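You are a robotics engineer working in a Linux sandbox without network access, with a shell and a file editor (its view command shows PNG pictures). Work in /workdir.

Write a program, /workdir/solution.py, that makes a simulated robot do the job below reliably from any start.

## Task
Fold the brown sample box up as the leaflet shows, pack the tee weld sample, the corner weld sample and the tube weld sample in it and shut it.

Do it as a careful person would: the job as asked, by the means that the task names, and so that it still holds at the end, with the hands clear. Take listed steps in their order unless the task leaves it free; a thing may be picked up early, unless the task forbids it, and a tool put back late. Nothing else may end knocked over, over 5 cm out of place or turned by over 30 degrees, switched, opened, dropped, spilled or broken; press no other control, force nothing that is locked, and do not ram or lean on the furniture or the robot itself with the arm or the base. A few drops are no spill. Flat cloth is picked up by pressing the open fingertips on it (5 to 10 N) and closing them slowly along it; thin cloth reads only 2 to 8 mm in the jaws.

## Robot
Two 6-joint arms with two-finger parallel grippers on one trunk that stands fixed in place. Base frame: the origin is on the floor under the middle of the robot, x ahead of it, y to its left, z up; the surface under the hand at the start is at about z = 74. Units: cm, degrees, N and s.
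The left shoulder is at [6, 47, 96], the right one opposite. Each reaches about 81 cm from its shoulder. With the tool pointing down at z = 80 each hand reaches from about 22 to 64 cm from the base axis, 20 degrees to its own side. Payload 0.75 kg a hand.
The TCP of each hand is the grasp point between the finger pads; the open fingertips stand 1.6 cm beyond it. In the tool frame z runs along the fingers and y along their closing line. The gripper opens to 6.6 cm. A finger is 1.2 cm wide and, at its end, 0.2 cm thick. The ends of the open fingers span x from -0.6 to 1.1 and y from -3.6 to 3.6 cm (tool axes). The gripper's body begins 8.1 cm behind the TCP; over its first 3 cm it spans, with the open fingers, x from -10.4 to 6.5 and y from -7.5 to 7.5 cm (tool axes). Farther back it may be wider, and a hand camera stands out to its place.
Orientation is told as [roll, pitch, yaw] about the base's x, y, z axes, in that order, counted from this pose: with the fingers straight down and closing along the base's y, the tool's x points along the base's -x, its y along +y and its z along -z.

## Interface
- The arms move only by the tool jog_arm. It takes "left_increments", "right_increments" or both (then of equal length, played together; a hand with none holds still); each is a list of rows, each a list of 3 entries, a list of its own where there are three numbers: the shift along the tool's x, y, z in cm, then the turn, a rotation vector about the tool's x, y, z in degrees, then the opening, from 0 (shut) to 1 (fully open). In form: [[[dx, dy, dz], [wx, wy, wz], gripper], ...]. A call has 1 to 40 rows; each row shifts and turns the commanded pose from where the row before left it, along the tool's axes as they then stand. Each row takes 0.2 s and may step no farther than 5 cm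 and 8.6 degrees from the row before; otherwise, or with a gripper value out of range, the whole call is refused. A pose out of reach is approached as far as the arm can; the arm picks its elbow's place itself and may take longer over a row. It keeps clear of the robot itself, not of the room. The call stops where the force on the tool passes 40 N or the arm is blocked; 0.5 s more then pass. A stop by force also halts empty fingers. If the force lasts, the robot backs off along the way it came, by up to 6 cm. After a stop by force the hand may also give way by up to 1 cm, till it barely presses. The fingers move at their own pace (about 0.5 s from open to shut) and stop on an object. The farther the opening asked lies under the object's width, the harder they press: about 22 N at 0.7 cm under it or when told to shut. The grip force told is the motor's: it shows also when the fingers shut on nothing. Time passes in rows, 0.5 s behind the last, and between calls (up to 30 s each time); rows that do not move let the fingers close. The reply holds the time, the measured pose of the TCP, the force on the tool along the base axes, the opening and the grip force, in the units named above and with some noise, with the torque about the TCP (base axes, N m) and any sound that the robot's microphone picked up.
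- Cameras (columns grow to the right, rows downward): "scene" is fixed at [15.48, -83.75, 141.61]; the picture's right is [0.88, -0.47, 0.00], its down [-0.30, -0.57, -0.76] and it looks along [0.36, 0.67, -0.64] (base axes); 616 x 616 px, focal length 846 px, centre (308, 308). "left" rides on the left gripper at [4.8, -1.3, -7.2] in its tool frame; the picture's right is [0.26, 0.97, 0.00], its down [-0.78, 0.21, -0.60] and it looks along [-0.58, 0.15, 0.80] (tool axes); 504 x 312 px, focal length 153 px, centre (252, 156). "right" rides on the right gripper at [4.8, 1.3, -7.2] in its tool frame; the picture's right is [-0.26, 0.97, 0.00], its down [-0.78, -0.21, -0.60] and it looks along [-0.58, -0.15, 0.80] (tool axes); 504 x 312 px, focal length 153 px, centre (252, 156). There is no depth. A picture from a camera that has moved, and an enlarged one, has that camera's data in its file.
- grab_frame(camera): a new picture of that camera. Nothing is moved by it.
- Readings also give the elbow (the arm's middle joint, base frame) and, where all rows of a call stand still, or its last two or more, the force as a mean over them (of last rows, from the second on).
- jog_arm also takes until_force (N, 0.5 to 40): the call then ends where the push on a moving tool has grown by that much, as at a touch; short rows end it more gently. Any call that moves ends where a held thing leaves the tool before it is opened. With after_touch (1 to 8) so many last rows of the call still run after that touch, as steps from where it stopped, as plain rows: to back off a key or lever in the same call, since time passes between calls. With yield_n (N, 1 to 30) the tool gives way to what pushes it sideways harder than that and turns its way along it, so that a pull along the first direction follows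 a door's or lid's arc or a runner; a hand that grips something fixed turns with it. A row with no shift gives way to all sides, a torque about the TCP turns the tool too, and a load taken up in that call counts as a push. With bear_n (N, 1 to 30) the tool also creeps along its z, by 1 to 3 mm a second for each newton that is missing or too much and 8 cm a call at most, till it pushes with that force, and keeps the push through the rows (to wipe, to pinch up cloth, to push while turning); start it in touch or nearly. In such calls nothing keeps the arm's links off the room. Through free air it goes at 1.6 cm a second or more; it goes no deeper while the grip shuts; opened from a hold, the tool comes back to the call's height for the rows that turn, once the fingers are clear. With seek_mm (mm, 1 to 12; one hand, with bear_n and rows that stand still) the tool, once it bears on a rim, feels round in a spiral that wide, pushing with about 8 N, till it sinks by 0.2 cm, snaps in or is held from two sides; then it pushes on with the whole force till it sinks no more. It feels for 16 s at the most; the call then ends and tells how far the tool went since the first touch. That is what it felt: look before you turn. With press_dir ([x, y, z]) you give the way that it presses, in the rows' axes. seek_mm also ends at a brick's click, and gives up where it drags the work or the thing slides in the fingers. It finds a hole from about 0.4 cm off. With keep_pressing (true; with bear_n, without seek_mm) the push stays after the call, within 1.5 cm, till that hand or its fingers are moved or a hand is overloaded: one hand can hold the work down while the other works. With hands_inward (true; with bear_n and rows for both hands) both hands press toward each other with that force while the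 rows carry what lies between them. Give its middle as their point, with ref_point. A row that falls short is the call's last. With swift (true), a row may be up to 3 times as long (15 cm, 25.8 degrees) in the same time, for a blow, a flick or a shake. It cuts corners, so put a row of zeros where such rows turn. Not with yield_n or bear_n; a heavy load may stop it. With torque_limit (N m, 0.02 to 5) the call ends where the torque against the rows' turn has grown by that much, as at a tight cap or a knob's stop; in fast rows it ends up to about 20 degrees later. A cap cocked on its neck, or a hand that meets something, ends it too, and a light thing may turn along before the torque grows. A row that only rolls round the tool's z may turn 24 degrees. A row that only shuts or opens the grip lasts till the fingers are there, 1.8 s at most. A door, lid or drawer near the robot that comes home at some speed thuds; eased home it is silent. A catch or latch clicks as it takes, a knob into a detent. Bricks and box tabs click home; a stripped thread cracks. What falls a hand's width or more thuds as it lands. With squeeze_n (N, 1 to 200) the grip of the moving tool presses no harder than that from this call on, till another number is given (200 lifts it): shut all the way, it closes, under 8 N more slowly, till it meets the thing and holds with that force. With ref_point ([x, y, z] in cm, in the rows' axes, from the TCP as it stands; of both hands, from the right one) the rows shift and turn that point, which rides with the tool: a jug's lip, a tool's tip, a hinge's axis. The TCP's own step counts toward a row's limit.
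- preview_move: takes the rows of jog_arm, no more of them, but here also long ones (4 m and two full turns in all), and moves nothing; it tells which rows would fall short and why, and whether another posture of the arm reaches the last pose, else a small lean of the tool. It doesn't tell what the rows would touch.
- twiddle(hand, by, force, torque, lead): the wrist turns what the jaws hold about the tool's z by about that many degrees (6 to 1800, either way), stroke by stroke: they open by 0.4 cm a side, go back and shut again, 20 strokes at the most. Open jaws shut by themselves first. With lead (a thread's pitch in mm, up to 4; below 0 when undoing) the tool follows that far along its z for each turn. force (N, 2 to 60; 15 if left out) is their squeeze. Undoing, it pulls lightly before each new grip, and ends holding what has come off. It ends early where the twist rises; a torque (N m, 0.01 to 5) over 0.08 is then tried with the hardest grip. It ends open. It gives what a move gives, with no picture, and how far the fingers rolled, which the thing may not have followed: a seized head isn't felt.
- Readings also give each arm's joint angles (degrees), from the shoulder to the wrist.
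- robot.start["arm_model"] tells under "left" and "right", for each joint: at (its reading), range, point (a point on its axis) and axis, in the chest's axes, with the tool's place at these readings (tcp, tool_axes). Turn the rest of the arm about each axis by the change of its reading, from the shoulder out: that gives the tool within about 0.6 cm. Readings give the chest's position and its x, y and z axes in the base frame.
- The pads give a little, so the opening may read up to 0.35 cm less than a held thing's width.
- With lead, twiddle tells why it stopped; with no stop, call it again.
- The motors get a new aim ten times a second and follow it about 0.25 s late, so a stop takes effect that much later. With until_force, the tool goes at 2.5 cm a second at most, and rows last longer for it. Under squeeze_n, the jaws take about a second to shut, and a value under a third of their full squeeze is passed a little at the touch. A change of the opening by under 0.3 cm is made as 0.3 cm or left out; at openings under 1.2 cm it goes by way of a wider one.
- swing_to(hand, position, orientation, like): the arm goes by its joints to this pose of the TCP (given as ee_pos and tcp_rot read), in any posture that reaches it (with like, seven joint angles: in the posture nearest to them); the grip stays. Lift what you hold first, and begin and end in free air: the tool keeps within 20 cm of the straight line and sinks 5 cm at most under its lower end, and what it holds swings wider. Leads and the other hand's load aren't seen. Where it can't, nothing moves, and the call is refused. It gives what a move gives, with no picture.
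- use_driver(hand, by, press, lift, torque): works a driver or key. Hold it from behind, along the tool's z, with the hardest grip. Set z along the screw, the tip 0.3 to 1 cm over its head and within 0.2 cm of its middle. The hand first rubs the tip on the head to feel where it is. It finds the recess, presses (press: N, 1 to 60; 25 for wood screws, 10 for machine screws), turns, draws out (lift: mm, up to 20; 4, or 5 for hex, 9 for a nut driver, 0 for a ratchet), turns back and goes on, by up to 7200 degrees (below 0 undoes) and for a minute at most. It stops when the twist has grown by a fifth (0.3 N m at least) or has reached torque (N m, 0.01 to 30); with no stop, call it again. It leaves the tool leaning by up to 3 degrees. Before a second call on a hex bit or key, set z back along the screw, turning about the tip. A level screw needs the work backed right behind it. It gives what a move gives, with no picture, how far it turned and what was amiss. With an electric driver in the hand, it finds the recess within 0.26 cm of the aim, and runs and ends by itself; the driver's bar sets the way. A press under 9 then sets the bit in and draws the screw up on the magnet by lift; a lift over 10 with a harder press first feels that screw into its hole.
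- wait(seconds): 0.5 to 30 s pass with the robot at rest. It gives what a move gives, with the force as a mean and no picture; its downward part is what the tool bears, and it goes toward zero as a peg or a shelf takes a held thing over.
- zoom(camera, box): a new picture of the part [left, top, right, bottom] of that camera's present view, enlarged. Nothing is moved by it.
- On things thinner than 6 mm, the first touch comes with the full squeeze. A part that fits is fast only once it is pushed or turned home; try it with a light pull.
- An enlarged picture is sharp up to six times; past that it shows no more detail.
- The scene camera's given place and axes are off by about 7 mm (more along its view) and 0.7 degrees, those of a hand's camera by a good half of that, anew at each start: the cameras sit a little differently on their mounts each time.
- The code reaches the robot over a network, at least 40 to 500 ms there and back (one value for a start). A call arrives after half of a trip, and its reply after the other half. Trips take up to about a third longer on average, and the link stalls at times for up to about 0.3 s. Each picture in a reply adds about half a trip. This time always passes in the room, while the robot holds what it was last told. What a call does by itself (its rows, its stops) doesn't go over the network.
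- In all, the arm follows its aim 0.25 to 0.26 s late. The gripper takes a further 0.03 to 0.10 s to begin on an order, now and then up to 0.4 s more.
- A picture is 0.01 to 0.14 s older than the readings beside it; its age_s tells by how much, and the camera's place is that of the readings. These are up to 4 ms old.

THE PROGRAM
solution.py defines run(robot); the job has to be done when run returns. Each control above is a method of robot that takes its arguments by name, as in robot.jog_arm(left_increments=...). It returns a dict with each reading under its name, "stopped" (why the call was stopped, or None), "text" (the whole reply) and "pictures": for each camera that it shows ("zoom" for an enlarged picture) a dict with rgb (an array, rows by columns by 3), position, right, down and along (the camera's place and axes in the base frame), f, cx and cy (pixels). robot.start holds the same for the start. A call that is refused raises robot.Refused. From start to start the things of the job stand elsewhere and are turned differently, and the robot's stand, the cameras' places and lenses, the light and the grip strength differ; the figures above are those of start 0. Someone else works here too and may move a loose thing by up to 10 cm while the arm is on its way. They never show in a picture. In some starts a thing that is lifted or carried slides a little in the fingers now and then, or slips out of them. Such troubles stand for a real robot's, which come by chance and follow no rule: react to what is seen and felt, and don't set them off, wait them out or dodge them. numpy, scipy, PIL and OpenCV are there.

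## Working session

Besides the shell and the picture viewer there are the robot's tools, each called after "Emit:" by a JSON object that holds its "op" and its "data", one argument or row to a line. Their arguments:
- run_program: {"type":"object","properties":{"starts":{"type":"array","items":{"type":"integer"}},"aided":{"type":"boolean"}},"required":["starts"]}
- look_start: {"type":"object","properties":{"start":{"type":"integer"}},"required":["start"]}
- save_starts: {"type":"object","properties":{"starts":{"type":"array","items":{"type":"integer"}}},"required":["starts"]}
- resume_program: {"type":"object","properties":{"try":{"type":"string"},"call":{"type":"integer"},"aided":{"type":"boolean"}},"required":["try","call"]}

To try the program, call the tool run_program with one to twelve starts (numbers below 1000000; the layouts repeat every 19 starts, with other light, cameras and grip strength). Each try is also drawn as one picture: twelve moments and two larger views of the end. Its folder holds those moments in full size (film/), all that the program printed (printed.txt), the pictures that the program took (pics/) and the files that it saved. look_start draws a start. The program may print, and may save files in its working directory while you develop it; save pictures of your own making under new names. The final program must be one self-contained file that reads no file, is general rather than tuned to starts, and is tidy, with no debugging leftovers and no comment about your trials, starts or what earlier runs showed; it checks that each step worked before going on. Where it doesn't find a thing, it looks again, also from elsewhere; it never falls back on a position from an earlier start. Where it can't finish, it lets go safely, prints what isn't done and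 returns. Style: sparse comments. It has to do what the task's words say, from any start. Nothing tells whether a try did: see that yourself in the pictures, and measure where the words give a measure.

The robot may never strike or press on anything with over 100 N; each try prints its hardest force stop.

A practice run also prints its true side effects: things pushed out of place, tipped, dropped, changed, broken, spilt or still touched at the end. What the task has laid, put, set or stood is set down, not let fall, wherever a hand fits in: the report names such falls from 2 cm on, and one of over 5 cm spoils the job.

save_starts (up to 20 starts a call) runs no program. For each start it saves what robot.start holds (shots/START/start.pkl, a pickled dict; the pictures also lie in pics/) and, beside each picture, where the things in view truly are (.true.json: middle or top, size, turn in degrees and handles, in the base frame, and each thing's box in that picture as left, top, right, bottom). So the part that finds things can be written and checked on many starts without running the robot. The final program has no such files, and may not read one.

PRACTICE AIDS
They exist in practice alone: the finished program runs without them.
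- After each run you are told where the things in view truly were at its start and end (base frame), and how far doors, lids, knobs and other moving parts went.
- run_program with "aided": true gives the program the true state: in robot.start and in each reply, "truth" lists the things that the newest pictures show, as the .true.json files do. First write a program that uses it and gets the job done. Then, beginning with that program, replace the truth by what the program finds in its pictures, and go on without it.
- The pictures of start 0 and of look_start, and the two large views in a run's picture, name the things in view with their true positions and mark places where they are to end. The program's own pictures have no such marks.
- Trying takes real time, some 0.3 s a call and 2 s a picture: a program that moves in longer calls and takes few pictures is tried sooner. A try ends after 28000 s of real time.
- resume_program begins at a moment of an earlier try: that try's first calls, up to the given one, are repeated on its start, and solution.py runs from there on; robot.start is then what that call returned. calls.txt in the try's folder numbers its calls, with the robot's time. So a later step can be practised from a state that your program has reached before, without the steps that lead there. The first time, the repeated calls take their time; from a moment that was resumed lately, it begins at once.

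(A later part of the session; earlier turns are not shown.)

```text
truly, at the start (base frame, cm): brown sample box middle [45.4, 10.1, 74.1], turned -32.0 degrees; tee weld sample middle [32.9, 24.6, 75.0], turned -150.0 degrees; brown sample box inside top [45.5, 10.3, 74.3], turned -32.0 degrees; corner weld sample middle [36.7, 33.1, 75.0], turned -38.0 degrees; tube weld sample middle [59.5, -7.3, 75.0], turned 172.0 degrees; brown sample box inner wall middle [38.9, -0.2, 74.1], turned to 0.0 degrees (shut 90.0, open 0.0); brown sample box wall top middle [40.1, 1.7, 74.1], turned to -0.0 degrees (shut 90.0, open 0.0); brown sample box left front ear middle [31.9, 9.5, 74.1], turned to -0.0 degrees (shut 90.0, open 0.0); brown sample box front wall middle [41.4, 3.7, 74.1], turned to -0.0 degrees (shut 90.0, open 0.0); brown sample box right front ear middle [50.7, -2.3, 74.1], turned to -0.0 degrees (shut 90.0, open 0.0); brown sample box left side middle [36.0, 16.1, 74.1], turned to 0.0 degrees (shut 90.0, open 0.0); brown sample box left back ear middle [40.1, 22.4, 74.1], turned to 0.0 degrees (shut 90.0, open 0.0); brown sample box left lid wing middle [44.9, 28.2, 74.1], turned to 0.0 degrees (shut 90.0, open 0.0); brown sample box right side middle [54.8, 4.2, 74.1], turned to 0.0 degrees (shut 90.0, open 0.0); brown sample box back wall middle [49.5, 16.6, 74.1], turned to -0.0 degrees (shut 90.0, open 0.0); brown sample box lid middle [53.3, 22.6, 74.1], turned to -0.0 degrees (shut 90.0, open 0.0)
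truly, at the end (base frame, cm): brown sample box middle [37.1, 0.8, 74.1], turned -35.0 degrees; brown sample box inside top [37.2, 0.9, 74.3], turned -35.0 degrees; brown sample box left side middle [29.6, 5.9, 76.1], turned to 91.7 degrees (shut 90.0, open 0.0); brown sample box wall top middle [34.0, -3.7, 78.1], turned to 79.9 degrees (shut 90.0, open 0.0); brown sample box front wall middle [33.8, -3.9, 76.1], turned to 89.3 degrees (shut 90.0, open 0.0); brown sample box back wall middle [40.3, 5.5, 76.1], turned to 87.0 degrees (shut 90.0, open 0.0); brown sample box inner wall middle [34.2, -3.3, 76.3], turned to 98.9 degrees (shut 90.0, open 0.0); brown sample box lid flap middle [34.5, -3.0, 76.0], turned to 83.4 degrees (shut 90.0, open 0.0); brown sample box lid middle [37.5, 1.3, 77.8], turned to 96.0 degrees (shut 90.0, open 0.0); brown sample box right side middle [44.5, -4.4, 76.1], turned to 91.9 degrees (shut 90.0, open 0.0); brown sample box right lid wing middle [44.4, -3.7, 76.4], turned to 95.3 degrees (shut 90.0, open 0.0)
truly, parts that move: brown sample box inner wall turns from 90 (shut) to 0 (open) degrees: 0 at the start, 0 to 110.2 on the way, 98.9 at the end; brown sample box wall top turns from 90 (shut) to 0 (open) degrees: -0 at the start, -0 to 99 on the way, 79.9 at the end; brown sample box left front ear turns from 90 (shut) to 0 (open) degrees: -0 at the start, -70.5 to 166 on the way, 89.5 at the end; brown sample box front wall turns from 90 (shut) to 0 (open) degrees: -0 at the start, -0 to 91.5 on the way, 89.3 at the end; brown sample box right front ear turns from 90 (shut) to 0 (open) degrees: -0 at the start, -67.4 to 165.9 on the way, 89.5 at the end; brown sample box left side turns from 90 (shut) to 0 (open) degrees: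 0 at the start, 0 to 158.2 on the way, 91.7 at the end; brown sample box left back ear turns from 90 (shut) to 0 (open) degrees: 0 at the start, -70.5 to 172 on the way, 99.7 at the end; brown sample box left lid wing turns from 90 (shut) to 0 (open) degrees: 0 at the start, 0 to 170.2 on the way, 96.6 at the end

start 209: the program ran to its end; ended at 998 s after 594 calls; force stops 0; side effects: none; picture: runs/104_start209/film.png
truly, at the start (base frame, cm): brown sample box middle [51.7, -21.9, 74.1], turned 146.0 degrees; tee weld sample middle [28.5, -13.5, 75.0], turned 110.0 degrees; brown sample box inside top [51.6, -22.1, 74.3], turned 146.0 degrees; corner weld sample middle [38.0, 8.0, 75.0], turned 0.0 degrees; tube weld sample middle [26.1, -36.3, 75.0], turned -33.0 degrees; brown sample box lid flap middle [39.8, -39.7, 74.1], turned to 0.0 degrees (shut 90.0, open 0.0); brown sample box right side middle [42.5, -15.7, 74.1], turned to 0.0 degrees (shut 90.0, open 0.0); brown sample box right front ear middle [46.8, -9.3, 74.1], turned to -0.0 degrees (shut 90.0, open 0.0); brown sample box lid middle [43.5, -34.1, 74.1], turned to -0.0 degrees (shut 90.0, open 0.0); brown sample box right back ear middle [38.3, -22.0, 74.1], turned to 0.0 degrees (shut 90.0, open 0.0); brown sample box left lid wing middle [51.7, -40.0, 74.1], turned to 0.0 degrees (shut 90.0, open 0.0); brown sample box right lid wing middle [35.0, -28.7, 74.1], turned to 0.0 degrees (shut 90.0, open 0.0); brown sample box back wall middle [47.4, -28.3, 74.1], turned to -0.0 degrees (shut 90.0, open 0.0); brown sample box left back ear middle [56.7, -34.4, 74.1], turned to 0.0 degrees (shut 90.0, open 0.0); brown sample box front wall middle [56.0, -15.6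, 74.1], turned to -0.0 degrees (shut 90.0, open 0.0); brown sample box wall top middle [57.2, -13.7, 74.1], turned to -0.0 degrees (shut 90.0, open 0.0)
truly, at the end (base frame, cm): brown sample box middle [33.1, -0.2, 74.1], turned -37.0 degrees; brown sample box inside top [33.3, -0.1, 74.3], turned -37.0 degrees; brown sample box wall top middle [29.9, -4.5, 78.1], turned to 79.9 degrees (shut 90.0, open 0.0); brown sample box front wall middle [29.8, -4.8, 76.1], turned to 89.3 degrees (shut 90.0, open 0.0); brown sample box inner wall middle [30.2, -4.2, 76.3], turned to 98.9 degrees (shut 90.0, open 0.0); brown sample box left side middle [25.8, 5.3, 76.1], turned to 89.9 degrees (shut 90.0, open 0.0); brown sample box right side middle [40.5, -5.7, 76.1], turned to 90.1 degrees (shut 90.0, open 0.0); brown sample box right lid wing middle [40.3, -4.9, 76.3], turned to 98.6 degrees (shut 90.0, open 0.0); brown sample box back wall middle [36.6, 4.4, 76.1], turned to 87.1 degrees (shut 90.0, open 0.0); brown sample box lid middle [33.6, 0.3, 77.7], turned to 96.4 degrees (shut 90.0, open 0.0); brown sample box right back ear middle [41.9, -0.1, 76.1], turned to 89.7 degrees (shut 90.0, open 0.0)
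truly, parts that move: brown sample box lid flap turns from 90 (shut) to 0 (open) degrees: 0 at the start, 0 to 113.5 on the way, 83 at the end; brown sample box right side turns from 90 (shut) to 0 (open) degrees: 0 at the start, -0.1 to 155.9 on the way, 90.1 at the end; brown sample box right front ear turns from 90 (shut) to 0 (open) degrees: -0 at the start, -61.6 to 163.9 on the way, 89.5 at the end; brown sample box lid turns from 90 (shut) to 0 (open) degrees: -0 at the start, -1.7 to 96.4 on the way, 96.4 at the end; brown sample box right back ear turns from 90 (shut) to 0 (open) degrees: 0 at the start, -61.5 to 172 on the way, 89.7 at the end; brown sample box left lid wing turns from 90 (shut) to 0 (open) degrees: 0 at the start, 0 to 171 on the way, 97.9 at the end; brown sample box right lid wing turns from 90 (shut) to 0 (open) degrees: 0 at the start, 0 to 172 on the way, 98.6 at the end; brown sample box back wall turns from 90 (shut) to 0 (open) degrees: -0 at the start, -1.2 to 91.3 on the way, 87.1 at the end

start 210: the program ran to its end; ended at 802 s after 504 calls; force stops 0; side effects: lab box is still touched; picture: runs/104_start210/film.png
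truly, at the start (base frame, cm): brown sample box middle [37.8, 7.5, 74.1], turned -41.0 degrees; tee weld sample middle [42.0, 33.8, 75.0], turned -104.0 degrees; brown sample box inside top [37.9, 7.7, 74.3], turned -41.0 degrees; corner weld sample middle [32.4, 24.4, 75.0], turned 0.0 degrees; tube weld sample middle [49.0, -17.0, 75.0], turned 41.0 degrees; brown sample box left lid wing middle [40.0, 25.5, 74.1], turned to 0.0 degrees (shut 90.0, open 0.0); brown sample box left back ear middle [34.4, 20.5, 74.1], turned to 0.0 degrees (shut 90.0, open 0.0); brown sample box lid middle [47.5, 18.6, 74.1], turned to -0.0 degrees (shut 90.0, open 0.0); brown sample box lid flap middle [51.8, 23.7, 74.1], turned to 0.0 degrees (shut 90.0, open 0.0); sample box leaflet middle [61.2, 42.3, 87.3], turned -31.0 degrees; brown sample box back wall middle [42.8, 13.3, 74.1], turned to -0.0 degrees (shut 90.0, open 0.0); brown sample box left side middle [29.4, 14.8, 74.1], turned to 0.0 degrees (shut 90.0, open 0.0); brown sample box inner wall middle [29.8, -1.6, 74.1], turned to 0.0 degrees (shut 90.0, open 0.0); brown sample box right lid wing middle [55.2, 12.2, 74.1], turned to 0.0 degrees (shut 90.0, open 0.0); brown sample box wall top middle [31.3, 0.1, 74.1], turned to -0.0 degrees (shut 90.0, open 0.0); brown sample box left front ear middle [24.3, 9.0, 74.1], turned to -0.0 degrees (shut 90.0, open 0.0)
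truly, at the end (base frame, cm): brown sample box middle [40.1, -1.0, 74.1], turned -40.0 degrees; tee weld sample middle [42.2, 35.6, 75.0], turned -105.0 degrees; brown sample box inside top [40.2, -0.8, 74.3], turned -40.0 degrees; corner weld sample middle [29.7, 28.0, 75.0], turned -1.0 degrees; tube weld sample middle [52.9, -19.0, 75.0], turned 41.0 degrees; brown sample box left back ear middle [38.4, 7.7, 76.0], turned to 84.9 degrees (shut 90.0, open 0.0); brown sample box left side middle [33.1, 4.9, 76.1], turned to 92.3 degrees (shut 90.0, open 0.0); brown sample box inner wall middle [35.9, -6.0, 79.1], turned to 56.6 degrees (shut 90.0, open 0.0); brown sample box back wall middle [45.0, 4.9, 74.2], turned to 0.5 degrees (shut 90.0, open 0.0); brown sample box wall top middle [34.9, -7.1, 77.6], turned to 31.5 degrees (shut 90.0, open 0.0); brown sample box right front ear middle [41.7, -9.4, 76.0], turned to 88.3 degrees (shut 90.0, open 0.0); brown sample box front wall middle [35.7, -6.2, 75.7], turned to 52.7 degrees (shut 90.0, open 0.0); brown sample box left front ear middle [31.5, -0.8, 76.0], turned to 88.3 degrees (shut 90.0, open 0.0); brown sample box right side middle [47.0, -6.8, 76.1], turned to 92.3 degrees (shut 90.0, open 0.0); brown sample box right back ear middle [48.7, -1.4, 76.0], turned to 92.5 degrees (shut 90.0, open 0.0); brown sample box left lid wing middle [42.0, 17.0, 74.2], turned to 0.4 degrees (shut 90.0, open 0.0)
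truly, parts that move: brown sample box left lid wing turns from 90 (shut) to 0 (open) degrees: 0 at the start, 0 to 0.5 on the way, 0.4 at the end; brown sample box left back ear turns from 90 (shut) to 0 (open) degrees: 0 at the start, -64.9 to 172 on the way, 84.9 at the end; brown sample box lid turns from 90 (shut) to 0 (open) degrees: -0 at the start, -0.5 to 0.3 on the way, -0 at the end; brown sample box lid flap turns from 90 (shut) to 0 (open) degrees: 0 at the start, 0 to 0.4 on the way, 0.3 at the end; brown sample box back wall turns from 90 (shut) to 0 (open) degrees: -0 at the start, -0.3 to 0.9 on the way, 0.5 at the end; brown sample box left side turns from 90 (shut) to 0 (open) degrees: 0 at the start, 0 to 156 on the way, 92.3 at the end; brown sample box inner wall turns from 90 (shut) to 0 (open) degrees: 0 at the start, 0 to 115.5 on the way, 56.6 at the end; brown sample box right lid wing turns from 90 (shut) to 0 (open) degrees: 0 at the start, 0 to 0.6 on the way, 0.6 at the end

start 211: the program ran to its end; ended at 776 s after 489 calls; force stops 0; side effects: none; picture: runs/104_start211/film.png
truly, at the start (base frame, cm): brown sample box middle [44.4, -2.5, 74.1], turned -20.0 degrees; tee weld sample middle [24.0, 7.6, 75.0], turned 24.0 degrees; brown sample box inside top [44.5, -2.4, 74.3], turned -20.0 degrees; corner weld sample middle [35.1, 26.5, 75.0], turned 74.0 degrees; tube weld sample middle [64.9, -13.8, 75.0], turned -152.0 degrees; brown sample box left front ear middle [31.4, -6.1, 74.1], turned to -0.0 degrees (shut 90.0, open 0.0); brown sample box inner wall middle [40.4, -14.0, 74.1], turned to 0.0 degrees (shut 90.0, open 0.0); brown sample box wall top middle [41.1, -11.9, 74.1], turned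 to -0.0 degrees (shut 90.0, open 0.0); brown sample box front wall middle [41.9, -9.7, 74.1], turned to -0.0 degrees (shut 90.0, open 0.0); brown sample box left back ear middle [36.5, 8.3, 74.1], turned to 0.0 degrees (shut 90.0, open 0.0); brown sample box left lid wing middle [40.0, 15.0, 74.1], turned to 0.0 degrees (shut 90.0, open 0.0); brown sample box left side middle [34.0, 1.2, 74.1], turned to 0.0 degrees (shut 90.0, open 0.0); brown sample box right front ear middle [52.3, -13.5, 74.1], turned to -0.0 degrees (shut 90.0, open 0.0); brown sample box back wall middle [47.0, 4.7, 74.1], turned to -0.0 degrees (shut 90.0, open 0.0); brown sample box lid middle [49.4, 11.4, 74.1], turned to -0.0 degrees (shut 90.0, open 0.0); brown sample box lid flap middle [51.6, 17.6, 74.1], turned to 0.0 degrees (shut 90.0, open 0.0)
truly, at the end (base frame, cm): brown sample box middle [34.3, -0.2, 74.1], turned -30.0 degrees; brown sample box inside top [34.4, 0.0, 74.3], turned -30.0 degrees; brown sample box right front ear middle [37.4, -8.2, 76.1], turned to 89.5 degrees (shut 90.0, open 0.0); brown sample box wall top middle [31.6, -4.8, 78.1], turned to 80.5 degrees (shut 90.0, open 0.0); brown sample box front wall middle [31.4, -5.1, 76.1], turned to 89.3 degrees (shut 90.0, open 0.0); brown sample box left lid wing middle [27.2, 4.6, 76.4], turned to 96.4 degrees (shut 90.0, open 0.0); brown sample box left side middle [26.5, 4.5, 76.1], turned to 90.5 degrees (shut 90.0, open 0.0); brown sample box inner wall middle [31.8, -4.5, 76.2], turned to 98.3 degrees (shut 90.0, open 0.0); brown sample box lid flap middle [32.0, -4.1, 75.9], turned to 83.4 degrees (shut 90.0, open 0.0); brown sample box back wall middle [37.2, 4.8, 76.1], turned to 87.2 degrees (shut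 90.0, open 0.0); brown sample box right side middle [42.2, -4.8, 76.1], turned to 89.9 degrees (shut 90.0, open 0.0); brown sample box right lid wing middle [41.9, -4.0, 76.4], turned to 96.9 degrees (shut 90.0, open 0.0); brown sample box lid middle [34.7, 0.4, 77.8], turned to 96.0 degrees (shut 90.0, open 0.0); brown sample box right back ear middle [43.0, 0.9, 76.1], turned to 90.9 degrees (shut 90.0, open 0.0); sample box leaflet middle [69.6, 31.3, 87.3], turned -41.0 degrees
truly, parts that move: brown sample box left front ear turns from 90 (shut) to 0 (open) degrees: -0 at the start, -63.5 to 166.8 on the way, 89.5 at the end; brown sample box inner wall turns from 90 (shut) to 0 (open) degrees: 0 at the start, 0 to 109.6 on the way, 98.3 at the end; brown sample box wall top turns from 90 (shut) to 0 (open) degrees: -0 at the start, -0 to 98.2 on the way, 80.5 at the end; brown sample box front wall turns from 90 (shut) to 0 (open) degrees: -0 at the start, -0 to 91.5 on the way, 89.3 at the end; brown sample box left back ear turns from 90 (shut) to 0 (open) degrees: 0 at the start, -63.4 to 172 on the way, 101.3 at the end; brown sample box left lid wing turns from 90 (shut) to 0 (open) degrees: 0 at the start, 0 to 170.7 on the way, 96.4 at the end; brown sample box left side turns from 90 (shut) to 0 (open) degrees: 0 at the start, -0.1 to 156 on the way, 90.5 at the end; brown sample box right front ear turns from 90 (shut) to 0 (open) degrees: -0 at the start, -40 to 164.7 on the way, 89.5 at the end
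```

```bash
cd /workdir && ls runs | tail -15 && cat dev/lr.sh dev/lg.sh dev/mk.sh && wc -l src/*.py
```

```text
101_start79
102_start79
103_start79
104_start200
104_start201
104_start202
104_start203
104_start204
104_start205
104_start206
104_start207
104_start208
104_start209
104_start210
104_start211
#!/bin/sh
# lr.sh RUN 'grep' [lines]
grep -E "$2" /workdir/runs/$1/log.txt | sed -E "s/(${D:-lbe|rbe})=[0-9/-]+ //g; s/array|np.float64//g; s/([0-9]\.[0-9]{2})[0-9]+/\1/g; s/ +/ /g; s/[()]//g" | cut -c1-${W:-140} | head -${3:-30}
#!/bin/sh
# lg.sh RUN_START 'from pattern' [lines]: a tidy piece of one log
cd /workdir; sed -n "/$2/,\$p" runs/$1/log.txt | grep -vE "${X:-sample\?|  gap|misses}" | sed -E 's/array//g; s/([0-9]\.[0-9]{2})[0-9]+/\1/g; s/ +/ /g; s/[()]//g' | head -${3:-30} | cut -c1-${W:-190}
#!/bin/sh
# mk.sh [UNTIL] ["checkpoint.pkl ..."] [extra.py]
cd /workdir; cat src/*.py dev/dbg.py $3 > solution.py
python3 - "$1" $2 >> solution.py <<'EOP'
import sys,base64,zlib,pickle
print('UNTIL=%r'%sys.argv[1])
B=[open(f,'rb').read() for f in sys.argv[2:]]
print('STATE=%r'%([base64.b64encode(zlib.compress(b)).decode() for b in B] or None))
for f,b in zip(sys.argv[2:],B): print(f,'resume at call',pickle.loads(b)['n'],file=sys.stderr)
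EOP
python3 -m py_compile solution.py
    85 src/a_math.py
   223 src/b_arm.py
   114 src/c_box.py
   352 src/d_sight.py
   411 src/e_job.py
   334 src/f_fold.py
   197 src/g_lid.py
   187 src/h_pack.py
   176 src/i_all.py
  2079 total
```

```bash
cd /workdir && cat src/i_all.py src/g_lid.py
```

```text
# ---------------------------------------------------------------- the whole job

FEET = {stage: [(s * x, y, 0) for x, y in points for s in SIDES] for stage, points in {
    'ears': [(15, -2), (15, 2), (9, -5.5)], 'front': [(9, -8.5)], 'roll': [(9, -7.5)],
    'back': [(6, -3.5), (6, 20)], 'leaves': [(6, -3.5), (6, 20)], 'lid': [(6, -5.5)]}.items()}


class Job(Packer):
    def choose_place(self, stage, angles, liked, plans):
        """Notes the place nearest to the liked one where the table bears the box and the hands can do a stage's steps."""
        now, best = self.box, (-np.inf, None)
        self.box = Box(now.place, angles)
        plans = [plan() for plan in plans]
        changes = np.array(list(product(np.arange(-12, 12.1, 1.5), np.arange(-18, 18.1, 1.5), range(-24, 25, 6))))
        for cost, place in sorted(zip(length(changes / (7, 7, 20)), liked + changes), key=lambda c: c[0]):
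            if 2 - cost <= best[0]:
                break
            self.box = Box(place, angles)
            if self.inland(self.box.world(FEET[stage])).min() > 0 and apart(self.card_balls(), self.leaflet) > 1:
                margin = 2
                for i, plan in enumerate(plans):
                    margin = min(margin, (self.share(*plan) or [-np.inf])[0])
                    if margin - cost <= best[0]:
                        plans.insert(0, plans.pop(i))
                        break
                else:
                    best = (margin - cost, place)
        self.box = now
        note('place', stage, best)
        if best[1] is None:
            raise Trouble('there is no room to fold the box')
        self.places[stage] = best[1]

    def plan_places(self, side=1):
        """Where each stage is done: with the lid pointing ahead and to the left or, failing that, to the right."""
        def liked(x, y, yaw):
            return vec(x, y * side, 90 + side * (yaw - 90))

        tray = {**WALLS, **TRAY}
        try:
            self.choose_place('ears', {**WALLS, **dict.fromkeys(EARS, -30)}, liked(37.5, -5, -42),
                              [partial(self.side_plan, s) for s in SIDES] + [partial(self.ear_plan, name) for name in EARS])
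            self.choose_place('front', WALLS, liked(42, 0, -52), [partial(self.tilt_plan, 'front')])
            self.choose_place('roll', {**WALLS, 'front': 44}, liked(39.5, -2.5, -44), [self.roll_plan, self.right_plan])
            self.choose_place('back', tray, liked(38, 0, -36), [partial(self.tilt_plan, 'back')])
            self.choose_place('leaves', {**tray, 'back': 42}, liked(34, -6, -36),
                              [partial(plan, name) for plan in (self.bend_plan, self.crease_plan) for name in LEAVES])
            self.choose_place('lid', {**tray, 'back': 40, 'flap': 60, **dict.fromkeys(LEAVES[:2], 95)}, liked(35, -1, -33), [self.shut_plan, self.stop_plan])
        except Trouble:
            if side < 0:
                raise
            self.plan_places(-1)

    def placed(self, stage, within):
        return self.box.off(self.places[stage]) < (within if self.inland(self.box.world(FEET[stage])).min() > -1 else 1.3)

    def bring(self, stage, within):
        """Drags or carries the box to the place for a stage, unless it is near enough."""
        for strokes in range(14):
            if self.placed(stage, within):
                return
            (self.carry if self.locked else self.drag)(self.places[stage])
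            within = max(1.3, 0.3 * strokes)
        raise Trouble('the box does not come to its place')

    def insist(self, what, step, done, stage=None, tries=4):
        """Repeats a step until it has worked: after trouble from a fresh look, and at another place if this one is cramped."""
        cramped = None
        for attempt in range(tries):
            if not self.doubts and done():
                break
            self.whim = 0.4 * attempt
            try:
                if self.doubts:
                    self.relook()
                if stage and cramped:
                    self.choose_place(stage, self.box.angles, self.box.place, [lambda: cramped.plan])
                if stage and not done():
                    self.bring(stage, 0 if cramped else 3)
                cramped = None
                if not done():
                    note('STEP', what, attempt)
                    step()
            except Trouble as trouble:
                note('TROUBLE', what, trouble)
                snap(self)
                cramped = trouble if isinstance(trouble, Cramped) else None
                self.recover()
        failed, self.whim = self.doubts or not done(), 0
        if failed:
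            raise Trouble('could not ' + what)

    def settle(self, stage):
        self.insist('bring the box within reach', partial(self.bring, stage, 1.3), partial(self.placed, stage, 1.3))

    def clear_the_way(self):
        stops = [self.box.place, *self.drag_stops(self.places['ears']), *self.places.values()]
        swept = np.concatenate([Box(a).towards(b, t).bent(TRAY if i >= len(stops) - 4 else {}).spots()[::2]
                                for i, (a, b) in enumerate(zip(stops, stops[1:])) for t in np.linspace(0, 1, 9)])
        for name in SAMPLES:
            self.insist('put the %s sample aside' % name, partial(self.park, name, swept), lambda: not self.in_the_way(name, swept), tries=8)

    def reached(self, name, angle):
        return lambda: self.box.angles[name] > angle

    def prepare(self):
        self.find_things()
        views = self.take_stock(4)
        self.table = table_sides(views)
        self.spot_samples(views)
        self.plan_places()
        save(self, 'survey')
        self.clear_the_way()
        save(self, 'cleared')
        self.settle('ears')
        self.take_stock(4)

    def fold_sides(self):
        for s in SIDES:
            self.insist('fold a side up', partial(self.fold_side, s), self.reached(('side', s), 76), 'ears', tries=9)
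        save(self, 'sides')
        for name in EARS:
            self.insist('fold an ear in', partial(self.fold_ear, name), self.reached(name, 62), 'ears')

    def fold_front(self):
        self.insist('raise the front wall', partial(self.raise_wall, 'front'), self.reached('front', 30), 'front', tries=5)
        save(self, 'raised')
        self.insist('lock the front wall', self.lock_front, lambda: self.locked, 'roll', tries=7)

    def lock_front(self):
        self.right_sides()
        self.roll_front()

    def fold_back(self):
        self.insist('raise the back wall', partial(self.raise_wall, 'back'), lambda: self.box.angles['back'] + self.box.angles['base'] > 33, 'back')

    def fold_leaf(self, name):
        (self.bend if self.box.angles[name] < 24 else self.crease)(name)

    def fold_leaves(self):
        for least in ((24, 24, 24), (90, 90, 50)):
            for name, angle in zip(LEAVES, least):
                self.insist('fold the wings and the flap', partial(self.fold_leaf, name), self.reached(name, angle), 'leaves', tries=5)
            save(self, 'leaves%d' % angle)

    def pack_all(self):
        self.insist('set the tray down', self.lower, lambda: self.box.angles['base'] < 10)
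        self.settle('lid')
        save(self, 'carried')
        for name in SAMPLES:
            self.insist('pack the %s sample' % name, partial(self.pack, name), partial(self.packed, name), tries=9)

    def shut_lid(self):
        self.insist('shut the lid', self.shut, lambda: self.box.angles['back'] + self.box.angles['lid'] > 166, 'lid')
        self.withdraw()


STAGES = {'finding the things': Job.prepare, 'folding the sides and ears': Job.fold_sides, 'locking the front wall': Job.fold_front,
          'raising the back wall': Job.fold_back, 'folding the wings and the flap': Job.fold_leaves,
          'packing the samples': Job.pack_all, 'shutting the lid': Job.shut_lid}


def run(robot):
    job, left = Job(robot), list(STAGES)
    try:
        while left:
            STAGES[left[0]](job)
            left.pop(0)
    except Trouble as trouble:
        print('Gave up: %s. Not done: %s.' % (trouble, ', '.join(left)))
        try:
            job.withdraw()
        except Trouble:
            print('The hands could not draw back fully.')


# ---------------------------------------------------------------- the lid

STRADDLE = 6.
LEAVES = [('wing', -1), ('wing', 1), 'flap']
BACK_CREASE = vec(0, WALL_Y, HALF_CARD)
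SHUT_KINDS = ((0, 180), (0, 15, -15, 30, -30))
LID_STANCES = [{'back': back, 'lid': lid} for back, lid in product(range(40, 91, 10), range(0, 91, 10))]


def outside(name, radius, **angles):
    """The point of a panel's outer face that lies this far from the middle of its crease, and the way into the panel there."""
    R, t = Box((0, 0, 0), angles).frames()[name]
    return R @ (PANELS[name].pivot + PANELS[name].away * radius - UP * HALF_CARD) + t - UP * TABLE, R[:, 2]


def leaf_crease(name):
    """The middle of the crease of a wing or the flap, and the bearing away from the lid there."""
    return ((0, FLAP_Y), 90) if name == 'flap' else ((name[1] * WING_X, 15.7), 90 - 90 * name[1])


def stop_way(facing, lean, towards):
    """The shut fingertips stand before the front wall."""
    return [(vec(0, y, z), tool(facing, lean, towards), 0, NO_PUSH) for y, z in ((-9.5, 4), (-6.1, 2.2))]


STOPS = Ways(stop_way, lambda facing, lean, towards: abs(towards + 90) / 100 + abs(lean - 35) / 40, range(0, 360, 45), (35, 45, 55), range(-130, -49, 20))


class Lidder(Folder):
    def carry_way(self, place, x, flip, lean):
        p, R = vec(x, -5.3, 1.6), tool(90 * flip - 90, lean, 0)
        boxes = [self.box.towards(place, t) for t in np.linspace(0, 1, 6)]
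        way = [(self.box.local(box.world(p)), self.box.axes.T @ box.axes @ R, 0, NO_PUSH) for box in boxes]
        return [(p + UP * 7, R, 0.5, NO_PUSH)] + way

    def carry_plan(self, place):
        return Ways(partial(self.carry_way, place), lambda x, flip, lean: abs(x) / 10 + abs(lean) / 40, (0, -4, 4, -7, 7), FLIPS, (0, 15, -15, 30, -30))

    def carry(self, place):
        """Slides the box by its front wall to a place, or as far towards it as one grip allows."""
        if self.box.angles['base'] > 10:
            self.lower()
        stops = [self.box.towards(place, share).place for share in (1, 0.5, 0.25)]
        place = next((stop for stop in stops if self.share(self.carry_plan(stop))), None)
        if place is None:
            raise Trouble('no hand can move the box')
        hand, *kind = self.set_up(self.carry_plan(place))
        way = self.carry_way(place, *kind)
        self.go(**{hand: [(*way[1][:2], 0.5), way[1]]}, rest=3, step=1)
        self.go(**{hand: way[1:]}, step=1, spin=4, rest=2)
        self.box = Box(place, self.box.angles)
        self.go(**{hand: [(None, None, 0.5), (), (), way[0]]})
        self.relook()

    def bend_way(self, name, skew, flip, first, peak):
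        """The jaws take a wing or the flap from its edge and turn it about its crease."""
        L, t = Box((0, 0, 0), self.box.angles).frames()['lid']
        crease = L @ vec(*leaf_crease(name)[0], HALF_CARD) + t - UP * TABLE
        out, inner, along = L @ PANELS[name].away, L[:, 2], L[:, int(name != 'flap')]

        def point(a, back, low, grip):
            radial, normal = out * cos(a) + inner * sin(a), inner * cos(a) - out * sin(a)
            R = axes(-radial * cos(skew) - along * sin(skew), normal * flip)
            return crease + 1.2 * radial - low * inner - back * R[:, 2], R, grip, NO_PUSH

        rest = 0.6 * (peak - 15)
        return ([point(first, 5, 1, 1), point(first, 0, 1, 1), point(first, 0, 1, 0.2), point(first, 0, 0.5, 0)]
                + [point(a, 0, 0.5, 0) for a in (*np.linspace(first, peak, 5)[1:], (peak + rest) / 2, rest)]
                + [point(rest, 0, 0.5, 0.6), point(rest, 5, 0.5, 0.6)])

    def bend_plan(self, name):
        skews, peaks = ((0, 20, -20, 40, -40), (85, 70)) if name == 'flap' else ((20, 30, 42, 55), (105, 85, 70))
        return (Ways(partial(self.bend_way, name), lambda skew, flip, first, peak: (peaks[0] - peak) / 60 + (first - 35) / 30 + abs(skew) / 100,
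                     skews, FLIPS, (35, 45, 55), peaks), tip_holds([(0, 0.5), (4, 0.5), (-4, 0.5)], -90))

    def bend(self, name):
        if self.box.angles['base'] > 10:
            self.lower()
        hand, *kind = self.set_up(*self.bend_plan(name))
        way, self.doubts = self.bend_way(name, *kind), [any_angle(name, -24, 80)]
        self.go(**{hand: way[:2]}, free=True)
        self.go(**{hand: way[2:4]}, rest=2)
        self.go(**{hand: way[4:8]})
        peek(self, 'peak')
        self.go(**{hand: way[8:]})
        self.relook({name: 0.6 * (kind[3] - 20)})

    def crease_way(self, plane):
        """The inner fingertip holds the lid on the table while the outer one leans over and folds the leaf in."""
        way = [plane.finger(-3.8, 0.1 + plane.floor + 0.2 * sin(lean), -lean, gap, (-inward, -17), outer=False) for lean, gap, inward in (
            (4, SPAN, 0), (9, 5.9, 1), (17, 5, 2), (24, 4.2, 2), (27, 3.3, 2), (26, 2.6, 2), (22, 2, 2), (15, 1.6, 2), (7, 1.5, 1))]
        raised = np.linspace(self.box.angles['back'] + 25, 5, 5)
        return [(BACK_CREASE + rx(a) @ (way[0][0] - BACK_CREASE), *way[0][1:3], NO_PUSH) for a in raised] + way

    def crease_plan(self, name):
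        origin, outward = leaf_crease(name)
        return plane_ways(self.crease_way, [origin], outward, TILTS + (30, -30), slice(1, 10 if name == 'flap' else None, 2)), None

    def crease(self, name):
        """Wings are folded flat, so that they stand square; the flap less far, so that it will spring against the front wall."""
        hand, plane = self.set_up(self.crease_plan(name)[0])
        way, self.doubts = self.crease_way(plane), [STANCES, any_angle(name, 0, 120)]
        depth = 5 + (self.whim > 0.5) if name == 'flap' else 8 + (self.whim > 0)
        self.go(**{hand: way[1:5]}, step=1)
        self.go(**{hand: [way[5][:3], way[5]]}, step=0.5)
        self.box = self.box.bent({'back': 0, 'base': self.box.angles['base'] + self.box.angles['back']})
        peek(self, 'down', plane.outer(self.box, self.rig[hand]))
        self.go(**{hand: way[6:5 + depth]}, step=0.35, spin=3, rest=15)
        peek(self, 'peak', plane.outer(self.box, self.rig[hand]))
        away = [plane.finger(-3.8, 0.2 + plane.floor + z, -lean, gap, (0, -force), outer=False)
                for lean, gap, force, z in ((22, 3.5, 3, 0), (15, 6, 0, 0), (15, 6, 0, 8))]
        self.go(**{hand: away})
        self.relook({name: 64 if name == 'flap' else 96})

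    def lower_way(self, x, facing, lean, towards):
        R = tool(facing, lean, towards)
        way = [BACK_CREASE + rx(-a) @ (vec(x, 1.5, 0.4 + lowest(R)) - BACK_CREASE) for a in np.linspace(self.box.angles['base'] + 15, 0, 4)]
        return [(p, R, 0, NO_PUSH) for p in (way[0] + vec(0, 2, 6), *way, way[-1] + UP * 8)]

    def lower(self):
        """Tips the tray back onto its base."""
        hand, *kind = self.set_up(Ways(self.lower_way, lambda x, facing, lean, towards: lean / 30 + abs(x) / 20 + abs(sin(facing)) * 0.3,
                                       (0, -4, 4), range(0, 360, 45), (10, 20), (45, 90, 135), check=slice(0, None, 2)))
        self.doubts = [STANCES]
        self.go(**{hand: self.lower_way(*kind)[1:]}, step=1)
        self.relook({'base': 0, 'back': self.box.angles['base']})
        if self.box.angles['base'] > 10:
            raise Trouble('the tray stays reared up')
        self.box = self.box.bent({'base': 0})

    def on_lid(self, lid, lean, facing, tilt, push):
        R = tool(facing, lean, 90) @ ry(tilt)
        p = outside('lid', 4.9, back=90, lid=lid)[0] + UP * 0.5 * abs(sin(tilt))
        return p + vec(0, cos(lean), -sin(lean)) * STRADDLE / 2, R, STRADDLE / SPAN, vec(*push)

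    def shut_way(self, facing, tilt):
        """One finger draws the lid's top corner over with its slanted side, bearing down on it; the other ends up behind the back wall."""
        def corner(back, lid, lean, beyond, clear=0.):
            p = outside('lid', FLAP_Y - TOP_Y + HALF_CARD, back=back, lid=lid)[0]
            return (p - vec(0, sin(lean), cos(lean)) * beyond + vec(0, cos(lean), -sin(lean)) * (0.3 + 0.28 * beyond + clear + STRADDLE / 2),
                    tool(facing, lean, 90) @ ry(tilt), STRADDLE / SPAN, NO_PUSH)

        back, lid = self.box.angles['back'], self.box.angles['lid']
        return [corner(back, lid, 20, -4, 2), corner(back, lid, 20, 1.5, 2), corner(60, lid + 3, 16, 1.5), corner(80, lid + 6, 4, 1.7),
                corner(91, 12, -8, 2.5), corner(91, 24, -15, 4), corner(91, 35, -17, 5.2),
                *[self.on_lid(lid, lean, facing, tilt, (0, 0, -2.5)) for lid, lean in ((45, -8), (53, 8), (58, 20), (61, 32))]]

    def tuck_way(self, lid, facing, lean, towards):
        """The side of the shut fingers pushes the flap in by its edge while the lid stands a little open, then goes down with it."""
        R, way, rest = tool(facing, lean, towards), [], self.box.angles['flap']
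        for flap, force in ((rest, 0), ((2 * rest + 115) / 3, 2), ((rest + 230) / 3, 3.5), (115, 4.5)):
            p = outside('flap', FLAP_END - FLAP_Y, back=89, lid=lid, flap=flap)[0] + R[:, 2] + vec(0, -0.45, 0)
            way.append((vec(*p[:2], max(p[2], 4.7)), R, 0, vec(0, force, 0)))
        return [(way[0][0] + vec(0, -y, z), R, 0, NO_PUSH) for y, z in ((4, 1), (1.2, 0))] + way + [(vec(0, -3.9, 4.7), R, 0, vec(0, 4.5, 0))]

    def shut_plan(self):
        return (Ways(partial(self.tuck_way, 62), lambda facing, lean, towards: abs(towards + 90) / 100 + 0.3 * abs(sin(facing)) + lean / 40,
                     range(0, 360, 45), (20, 30, 40), range(-130, -49, 20), check=slice(0, None, 2)),
                Ways(self.shut_way, lambda facing, tilt: abs(tilt) / 40, *SHUT_KINDS), True)

    def stop_plan(self, kinds=SHUT_KINDS):
        return Ways(self.shut_way, lambda facing, tilt: 0, *kinds), STOPS, True

    def shut(self):
        """One hand draws the lid over and presses it down; the other first keeps the box from sliding, then tucks the flap in."""
        other, tuck_kind, kind = self.agree(*self.shut_plan())
        hand = OTHER[other]
        stop = stop_way(*self.agree(*self.stop_plan(zip(kind)), [hand])[2])
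        self.hover(**{hand: self.shut_way(*kind)[0], other: stop[0]})
        if self.relook() > 2:
            raise Trouble('the box has moved')
        way, self.doubts = self.shut_way(*kind), [LID_STANCES]
        self.go(**{other: stop[1]}, step=0.8)
        self.go(**{hand: way[1:] + [(None, None, None, (0, -2, -2.5))]}, step=0.7, spin=4)
        peek(self, 'drawn')
        self.go(**{other: stop[0]})
        self.box = self.box.bent({'back': 91, 'lid': 62})
        self.hover(**{other: self.tuck_way(62, *tuck_kind)[0]})
        rest = self.box.angles['flap']
        moved = self.relook()
        self.box, self.doubts = self.box.bent({'flap': rest}), [LID_STANCES, any_angle('flap', 20, 110)]
        snap(self, (0, 0, 5), 13, 'ready')
        if moved > 3 or not 132 < self.box.angles['back'] + self.box.angles['lid'] < 166:
            raise Trouble('the lid does not stand ready for the flap to go in')
        tuck = self.tuck_way(self.box.angles['back'] + self.box.angles['lid'] - 89, *tuck_kind)
        self.go(**{other: tuck[1:-1]}, step=0.5, rest=1)
        snap(self, (0, 0, 5), 13, 'pushed', self.tip(other) - tuck[-2][0])
        self.go(**{hand: [self.on_lid(80, 32, *kind, (0, -3, -force)) for force in (8, 13, 18)], other: tuck[-1]}, step=0.3, rest=3)
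        snap(self, (0, 0, 5), 13, 'in', self.tip(other) - tuck[-1][0], self.tip(hand) - self.on_lid(80, 32, *kind, NO_PUSH)[0])
        self.go(**{hand: self.on_lid(84, 32, *kind, (0, 0, -6)), other: [(vec(0, -5.8, 5), None, None, NO_PUSH), tuck[0]]})
        self.go(**{hand: self.on_lid(91, 32, *kind, (0, 0, -5))}, step=0.3, rest=3)
        snap(self, (0, 0, 5), 13, 'down')
        self.go(**{hand: [(None, None, None, NO_PUSH), (way[-1][0] + vec(0, 1, 12),)]})
        self.rig.wait(5)
        self.relook({'back': 88, 'lid': 94, 'flap': 84})
```

```bash
cd /workdir && for s in 200 201 202 203 204 205 206 207 208 209 210 211; do echo "== $s: $(grep -c STEP runs/104_start$s/log.txt) steps"; grep -E "TROUBLE|Gave|GAVE" runs/104_start$s/log.txt | cut -c1-150; done
```

```text
== 200: 25 steps
TROUBLE put the tube sample aside the tube sample is not in the jaws
TROUBLE fold the wings and the flap a hand was stopped: stopped in row 13 (left hand): the force on the tool passed its limit at 40 N (the readings ar
GAVE UP could not fold the wings and the flap
== 201: 24 steps
== 202: 24 steps
== 203: 27 steps
== 204: 30 steps
TROUBLE put the tee sample aside the tee sample is not in the jaws
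TROUBLE shut the lid the box is not to be seen as it should be
TROUBLE in recovery the box is not to be seen as it should be
TROUBLE shut the lid the box is not to be seen as it should be
TROUBLE in recovery the box is not to be seen as it should be
TROUBLE shut the lid the box is not to be seen as it should be
TROUBLE in recovery the box is not to be seen as it should be
GAVE UP could not shut the lid
== 205: 23 steps
GAVE UP could not fold the wings and the flap
== 206: 26 steps
== 207: 25 steps
TROUBLE pack the corner sample a hand was stopped: stopped in row 8 (left hand): the held thing left the tool; the commanded pose is now the measured 
== 208: 25 steps
== 209: 26 steps
TROUBLE pack the tee sample the tee sample is not in the jaws
== 210: 18 steps
GAVE UP could not lock the front wall
== 211: 24 steps
```

```bash
cd /workdir && cat dev/dbg.py
```

```text
import pickle, base64, zlib, time, traceback
np.set_printoptions(precision=2,suppress=True,linewidth=200)
_log=open('log.txt','w'); _G={'spy':None,'v':None}
def note(*a):
    _log.write(' '.join(str(round(float(x),2)) if isinstance(x,(float,np.floating)) else str(x) for x in a).replace('np.float64','').replace('\n',' ')+'\n'); _log.flush()
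def tparse(r):
    t=r.get('truth',[]); t=t['things'] if isinstance(t,dict) else t
    return {x['name'].replace('brown sample box ','').replace('brown sample box','box'):x for x in t}
SHORT={'left side':('ls',('side',-1)),'right side':('rs',('side',1)),'left front ear':('lfe',('front ear',-1)),'right front ear':('rfe',('front ear',1)),'left back ear':('lbe',('back ear',-1)),'right back ear':('rbe',('back ear',1)),'front wall':('fw','front'),'wall top':('wt','top'),'inner wall':('iw','inner'),'back wall':('bw','back'),'lid':('lid','lid'),'left lid wing':('lw',('wing',-1)),'right lid wing':('rw',('wing',1)),'lid flap':('fl','flap')}
def angs(j,T,box=None):
    box=box or j.box; out=[]
    for k,(s,n) in SHORT.items():
        e=box.angles[n]+(box.angles['base'] if n=='back' else 0); t=T[k]['now'] if k in T else None
        if n in j.locked and (t is None or abs(t-e)<15) or j.locked and 'ear' in k and (t is None or abs(t-e)<15): continue
        if abs(e)>1 or t is not None and abs(t)>1: out.append(f"{s}={e:.0f}"+(f"/{t:.0f}" if t is not None else ''))
    if box.angles['base']>1: out.append(f"base={box.angles['base']:.0f}")
    out.append(str(box.place.round(1)))
    if 'box' in T: d=box.place-[*T['box']['centre'][:2],T['box']['yaw']]; d[2]=wrap(d[2]); out.append('err'+str(d.round(1))+(f" TILT {T['box']['tilt']}" if T['box']['tilt'] else ''))
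    return ' '.join(out)
class Spy:
    def __init__(s,robot,n=0): s._r=robot; s.n=n; s.start=robot.start; s.Refused=robot.Refused; s.clock=0; s.T={}; s.aided='truth' in robot.start; _G['spy']=s; s.t0=time.time()
    def __getattr__(s,k):
        f=getattr(s._r,k)
        def g(**kw):
            r=f(**kw); s.n+=1; s.clock=r.get('clock',s.clock)
            if k=='grab_frame': _G['md5']=hashlib.md5(np.ascontiguousarray(r['pictures'][kw['camera']]['rgb']).tobytes()).hexdigest()
            if k in('jog_arm','wait','swing_to'): s.T={}
            else: s.T.update(tparse(r))
            for l in r['text'].split('\n'):
                if any(w in l.lower() for w in ('click','thud','sound','heard','crack')): note('  SOUND',l[:150])
            if k=='jog_arm':
                if r['stopped']: note('  STOP',s.n,r['stopped'][:120])
                for l in r['text'].split('\n'):
                    if any(w in l for w in ('short','clear','reach','itself')): note('  TEXT',s.n,l[:200])
            return r
        return g
def stamp(j): return f'#{j.robot.n} t={j.robot.clock:.0f}'
def snap(j,p=(0,0,2),half=18,tag='',*vals):
    if not j.box: return
    v=_G['v']; P=j.box.world(p); u,w=v.project(P); s=half*v.f/((P-v.eye)@v.axes[:,2])
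    s=min(s,307); u=np.clip(u,s,616-s); w=np.clip(w,s,616-s)
    j.robot.zoom(camera='scene',box=[int(u-s),int(w-s),int(u+s),int(w+s)]); note('  snap',stamp(j),tag,*vals,angs(j,j.robot.T))
def peek(j,tag,*vals):
    if j.robot.aided: snap(j,(0,2,2),18,tag,*vals)
    else: note('  peek',stamp(j),tag,*vals)
def looked(j,views,box,matched,missed,wide): note('  look',stamp(j),'WIDE'*wide,f'{matched}/{missed}',angs(j,j.robot.T,box))
def spotted(j,views,found):
    T=j.robot.T; out=[]
    for k,p in found.items():
        t=T.get(k+' weld sample'); out.append(f'{k} {p.round(1)}'+(' err'+str((p-[*t['centre'][:2],t['yaw']]).round(1)) if t else ''))
    note('  spotted',stamp(j),*out)
def _plain(o):
    if isinstance(o,dict): return {k:_plain(v) for k,v in o.items()}
    if isinstance(o,list): return [_plain(v) for v in o]
    if isinstance(o,tuple): return tuple(_plain(v) for v in o)
    if type(o).__name__ in ('Box','Arm'): return ('@',type(o).__name__,_plain(o.__dict__))
    return o
def _rich(o):
    if isinstance(o,dict): return {k:_rich(v) for k,v in o.items()}
    if isinstance(o,list): return [_rich(v) for v in o]
    if isinstance(o,tuple) and len(o)==3 and isinstance(o[0],str) and o[0]=='@':
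        x=globals()[o[1]].__new__(globals()[o[1]]); x.__dict__.update(_rich(o[2])); return x
    if isinstance(o,tuple): return tuple(_rich(v) for v in o)
    return o
class Enough(Exception): pass
import hashlib
_view,_relook=Bench.view,Bench.relook
def _v(j,camera):
    v=_view(j,camera); _G.setdefault('views',[]).append(dict(cam=camera,md5=_G['md5'],eye=v.eye,axes=v.axes,f=v.f,centre=v.centre,q=getattr(v,'q',None))); return v
def _r(j,hoped=()):
    _G['views']=[]; d=dict(n=j.robot.n,box=_plain(j.box),hoped=dict(hoped),doubts=list(j.doubts),locked=list(j.locked),arms={h:(a.q+a.offset,a.gap) for h,a in j.rig.arms.items()},shoulders={h:a.shoulder for h,a in j.rig.arms.items()},table=j.table,by=traceback.extract_stack()[-2].name)
    try: return _relook(j,hoped)
    finally:
        d.update(views=_G['views'],found=_plain(j.box),truth=dict(j.robot.T))
        with open('looks.pkl','ab') as f: pickle.dump(d,f)
Bench.view,Bench.relook=_v,_r
def save(j,name):
    d={k:v for k,v in j.__dict__.items() if k not in('robot','rig','sightings','rng')}
    pickle.dump(dict(job=_plain(d),arms=_plain(j.rig.arms),n=j.robot.n,scene=_G['pic'],stage=_G['stage']),open(f'ck_{name}.pkl','wb'))
    note('CHECKPOINT',name,stamp(j),f'real {time.time()-j.robot.t0:.0f}')
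    if name==UNTIL: raise Enough
def run(robot):
    if STATE is None or robot.start.get('clock',0)<1:
        j=Job(Spy(robot)); _G['pic']={**robot.start['pictures']['scene'],'rgb':np.zeros((4,4,3),np.uint8)}; first=0
    else:
        d=min((pickle.loads(zlib.decompress(base64.b64decode(x))) for x in STATE),key=lambda d:sum(length(d['arms'][h][2]['told'][0]-robot.start[h+'_ee_pos']) for h in HANDS)); j=Job.__new__(Job); j.__dict__.update(_rich(d['job'])); j.robot=Spy(robot,d['n']); j.rng=np.random.default_rng(0); j.sightings=[]; j.surveyed=[]
        j.press=7; j.rig=Rig.__new__(Rig); j.rig.robot=j.robot; j.rig.arms=_rich(d['arms']); j.rig.heard=''; j.rig.carrying=None; j.rig.adrift=False; j.rig.take(robot.start); _G['pic']=d['scene']; first=d['stage']
    _G['v']=View(_G['pic'])
    try:
        if 'experiment' in globals(): return experiment(j)
        for i,(name,stage) in list(enumerate(STAGES.items()))[first:]:
            _G['stage']=i; stage(j); _G['stage']=i+1; save(j,stage.__name__)
        note('DONE',stamp(j))
    except Enough: pass
    except Trouble as e:
        note('GAVE UP',e); snap(j)
    except Exception:
        note('CRASH',traceback.format_exc()[-900:])
```

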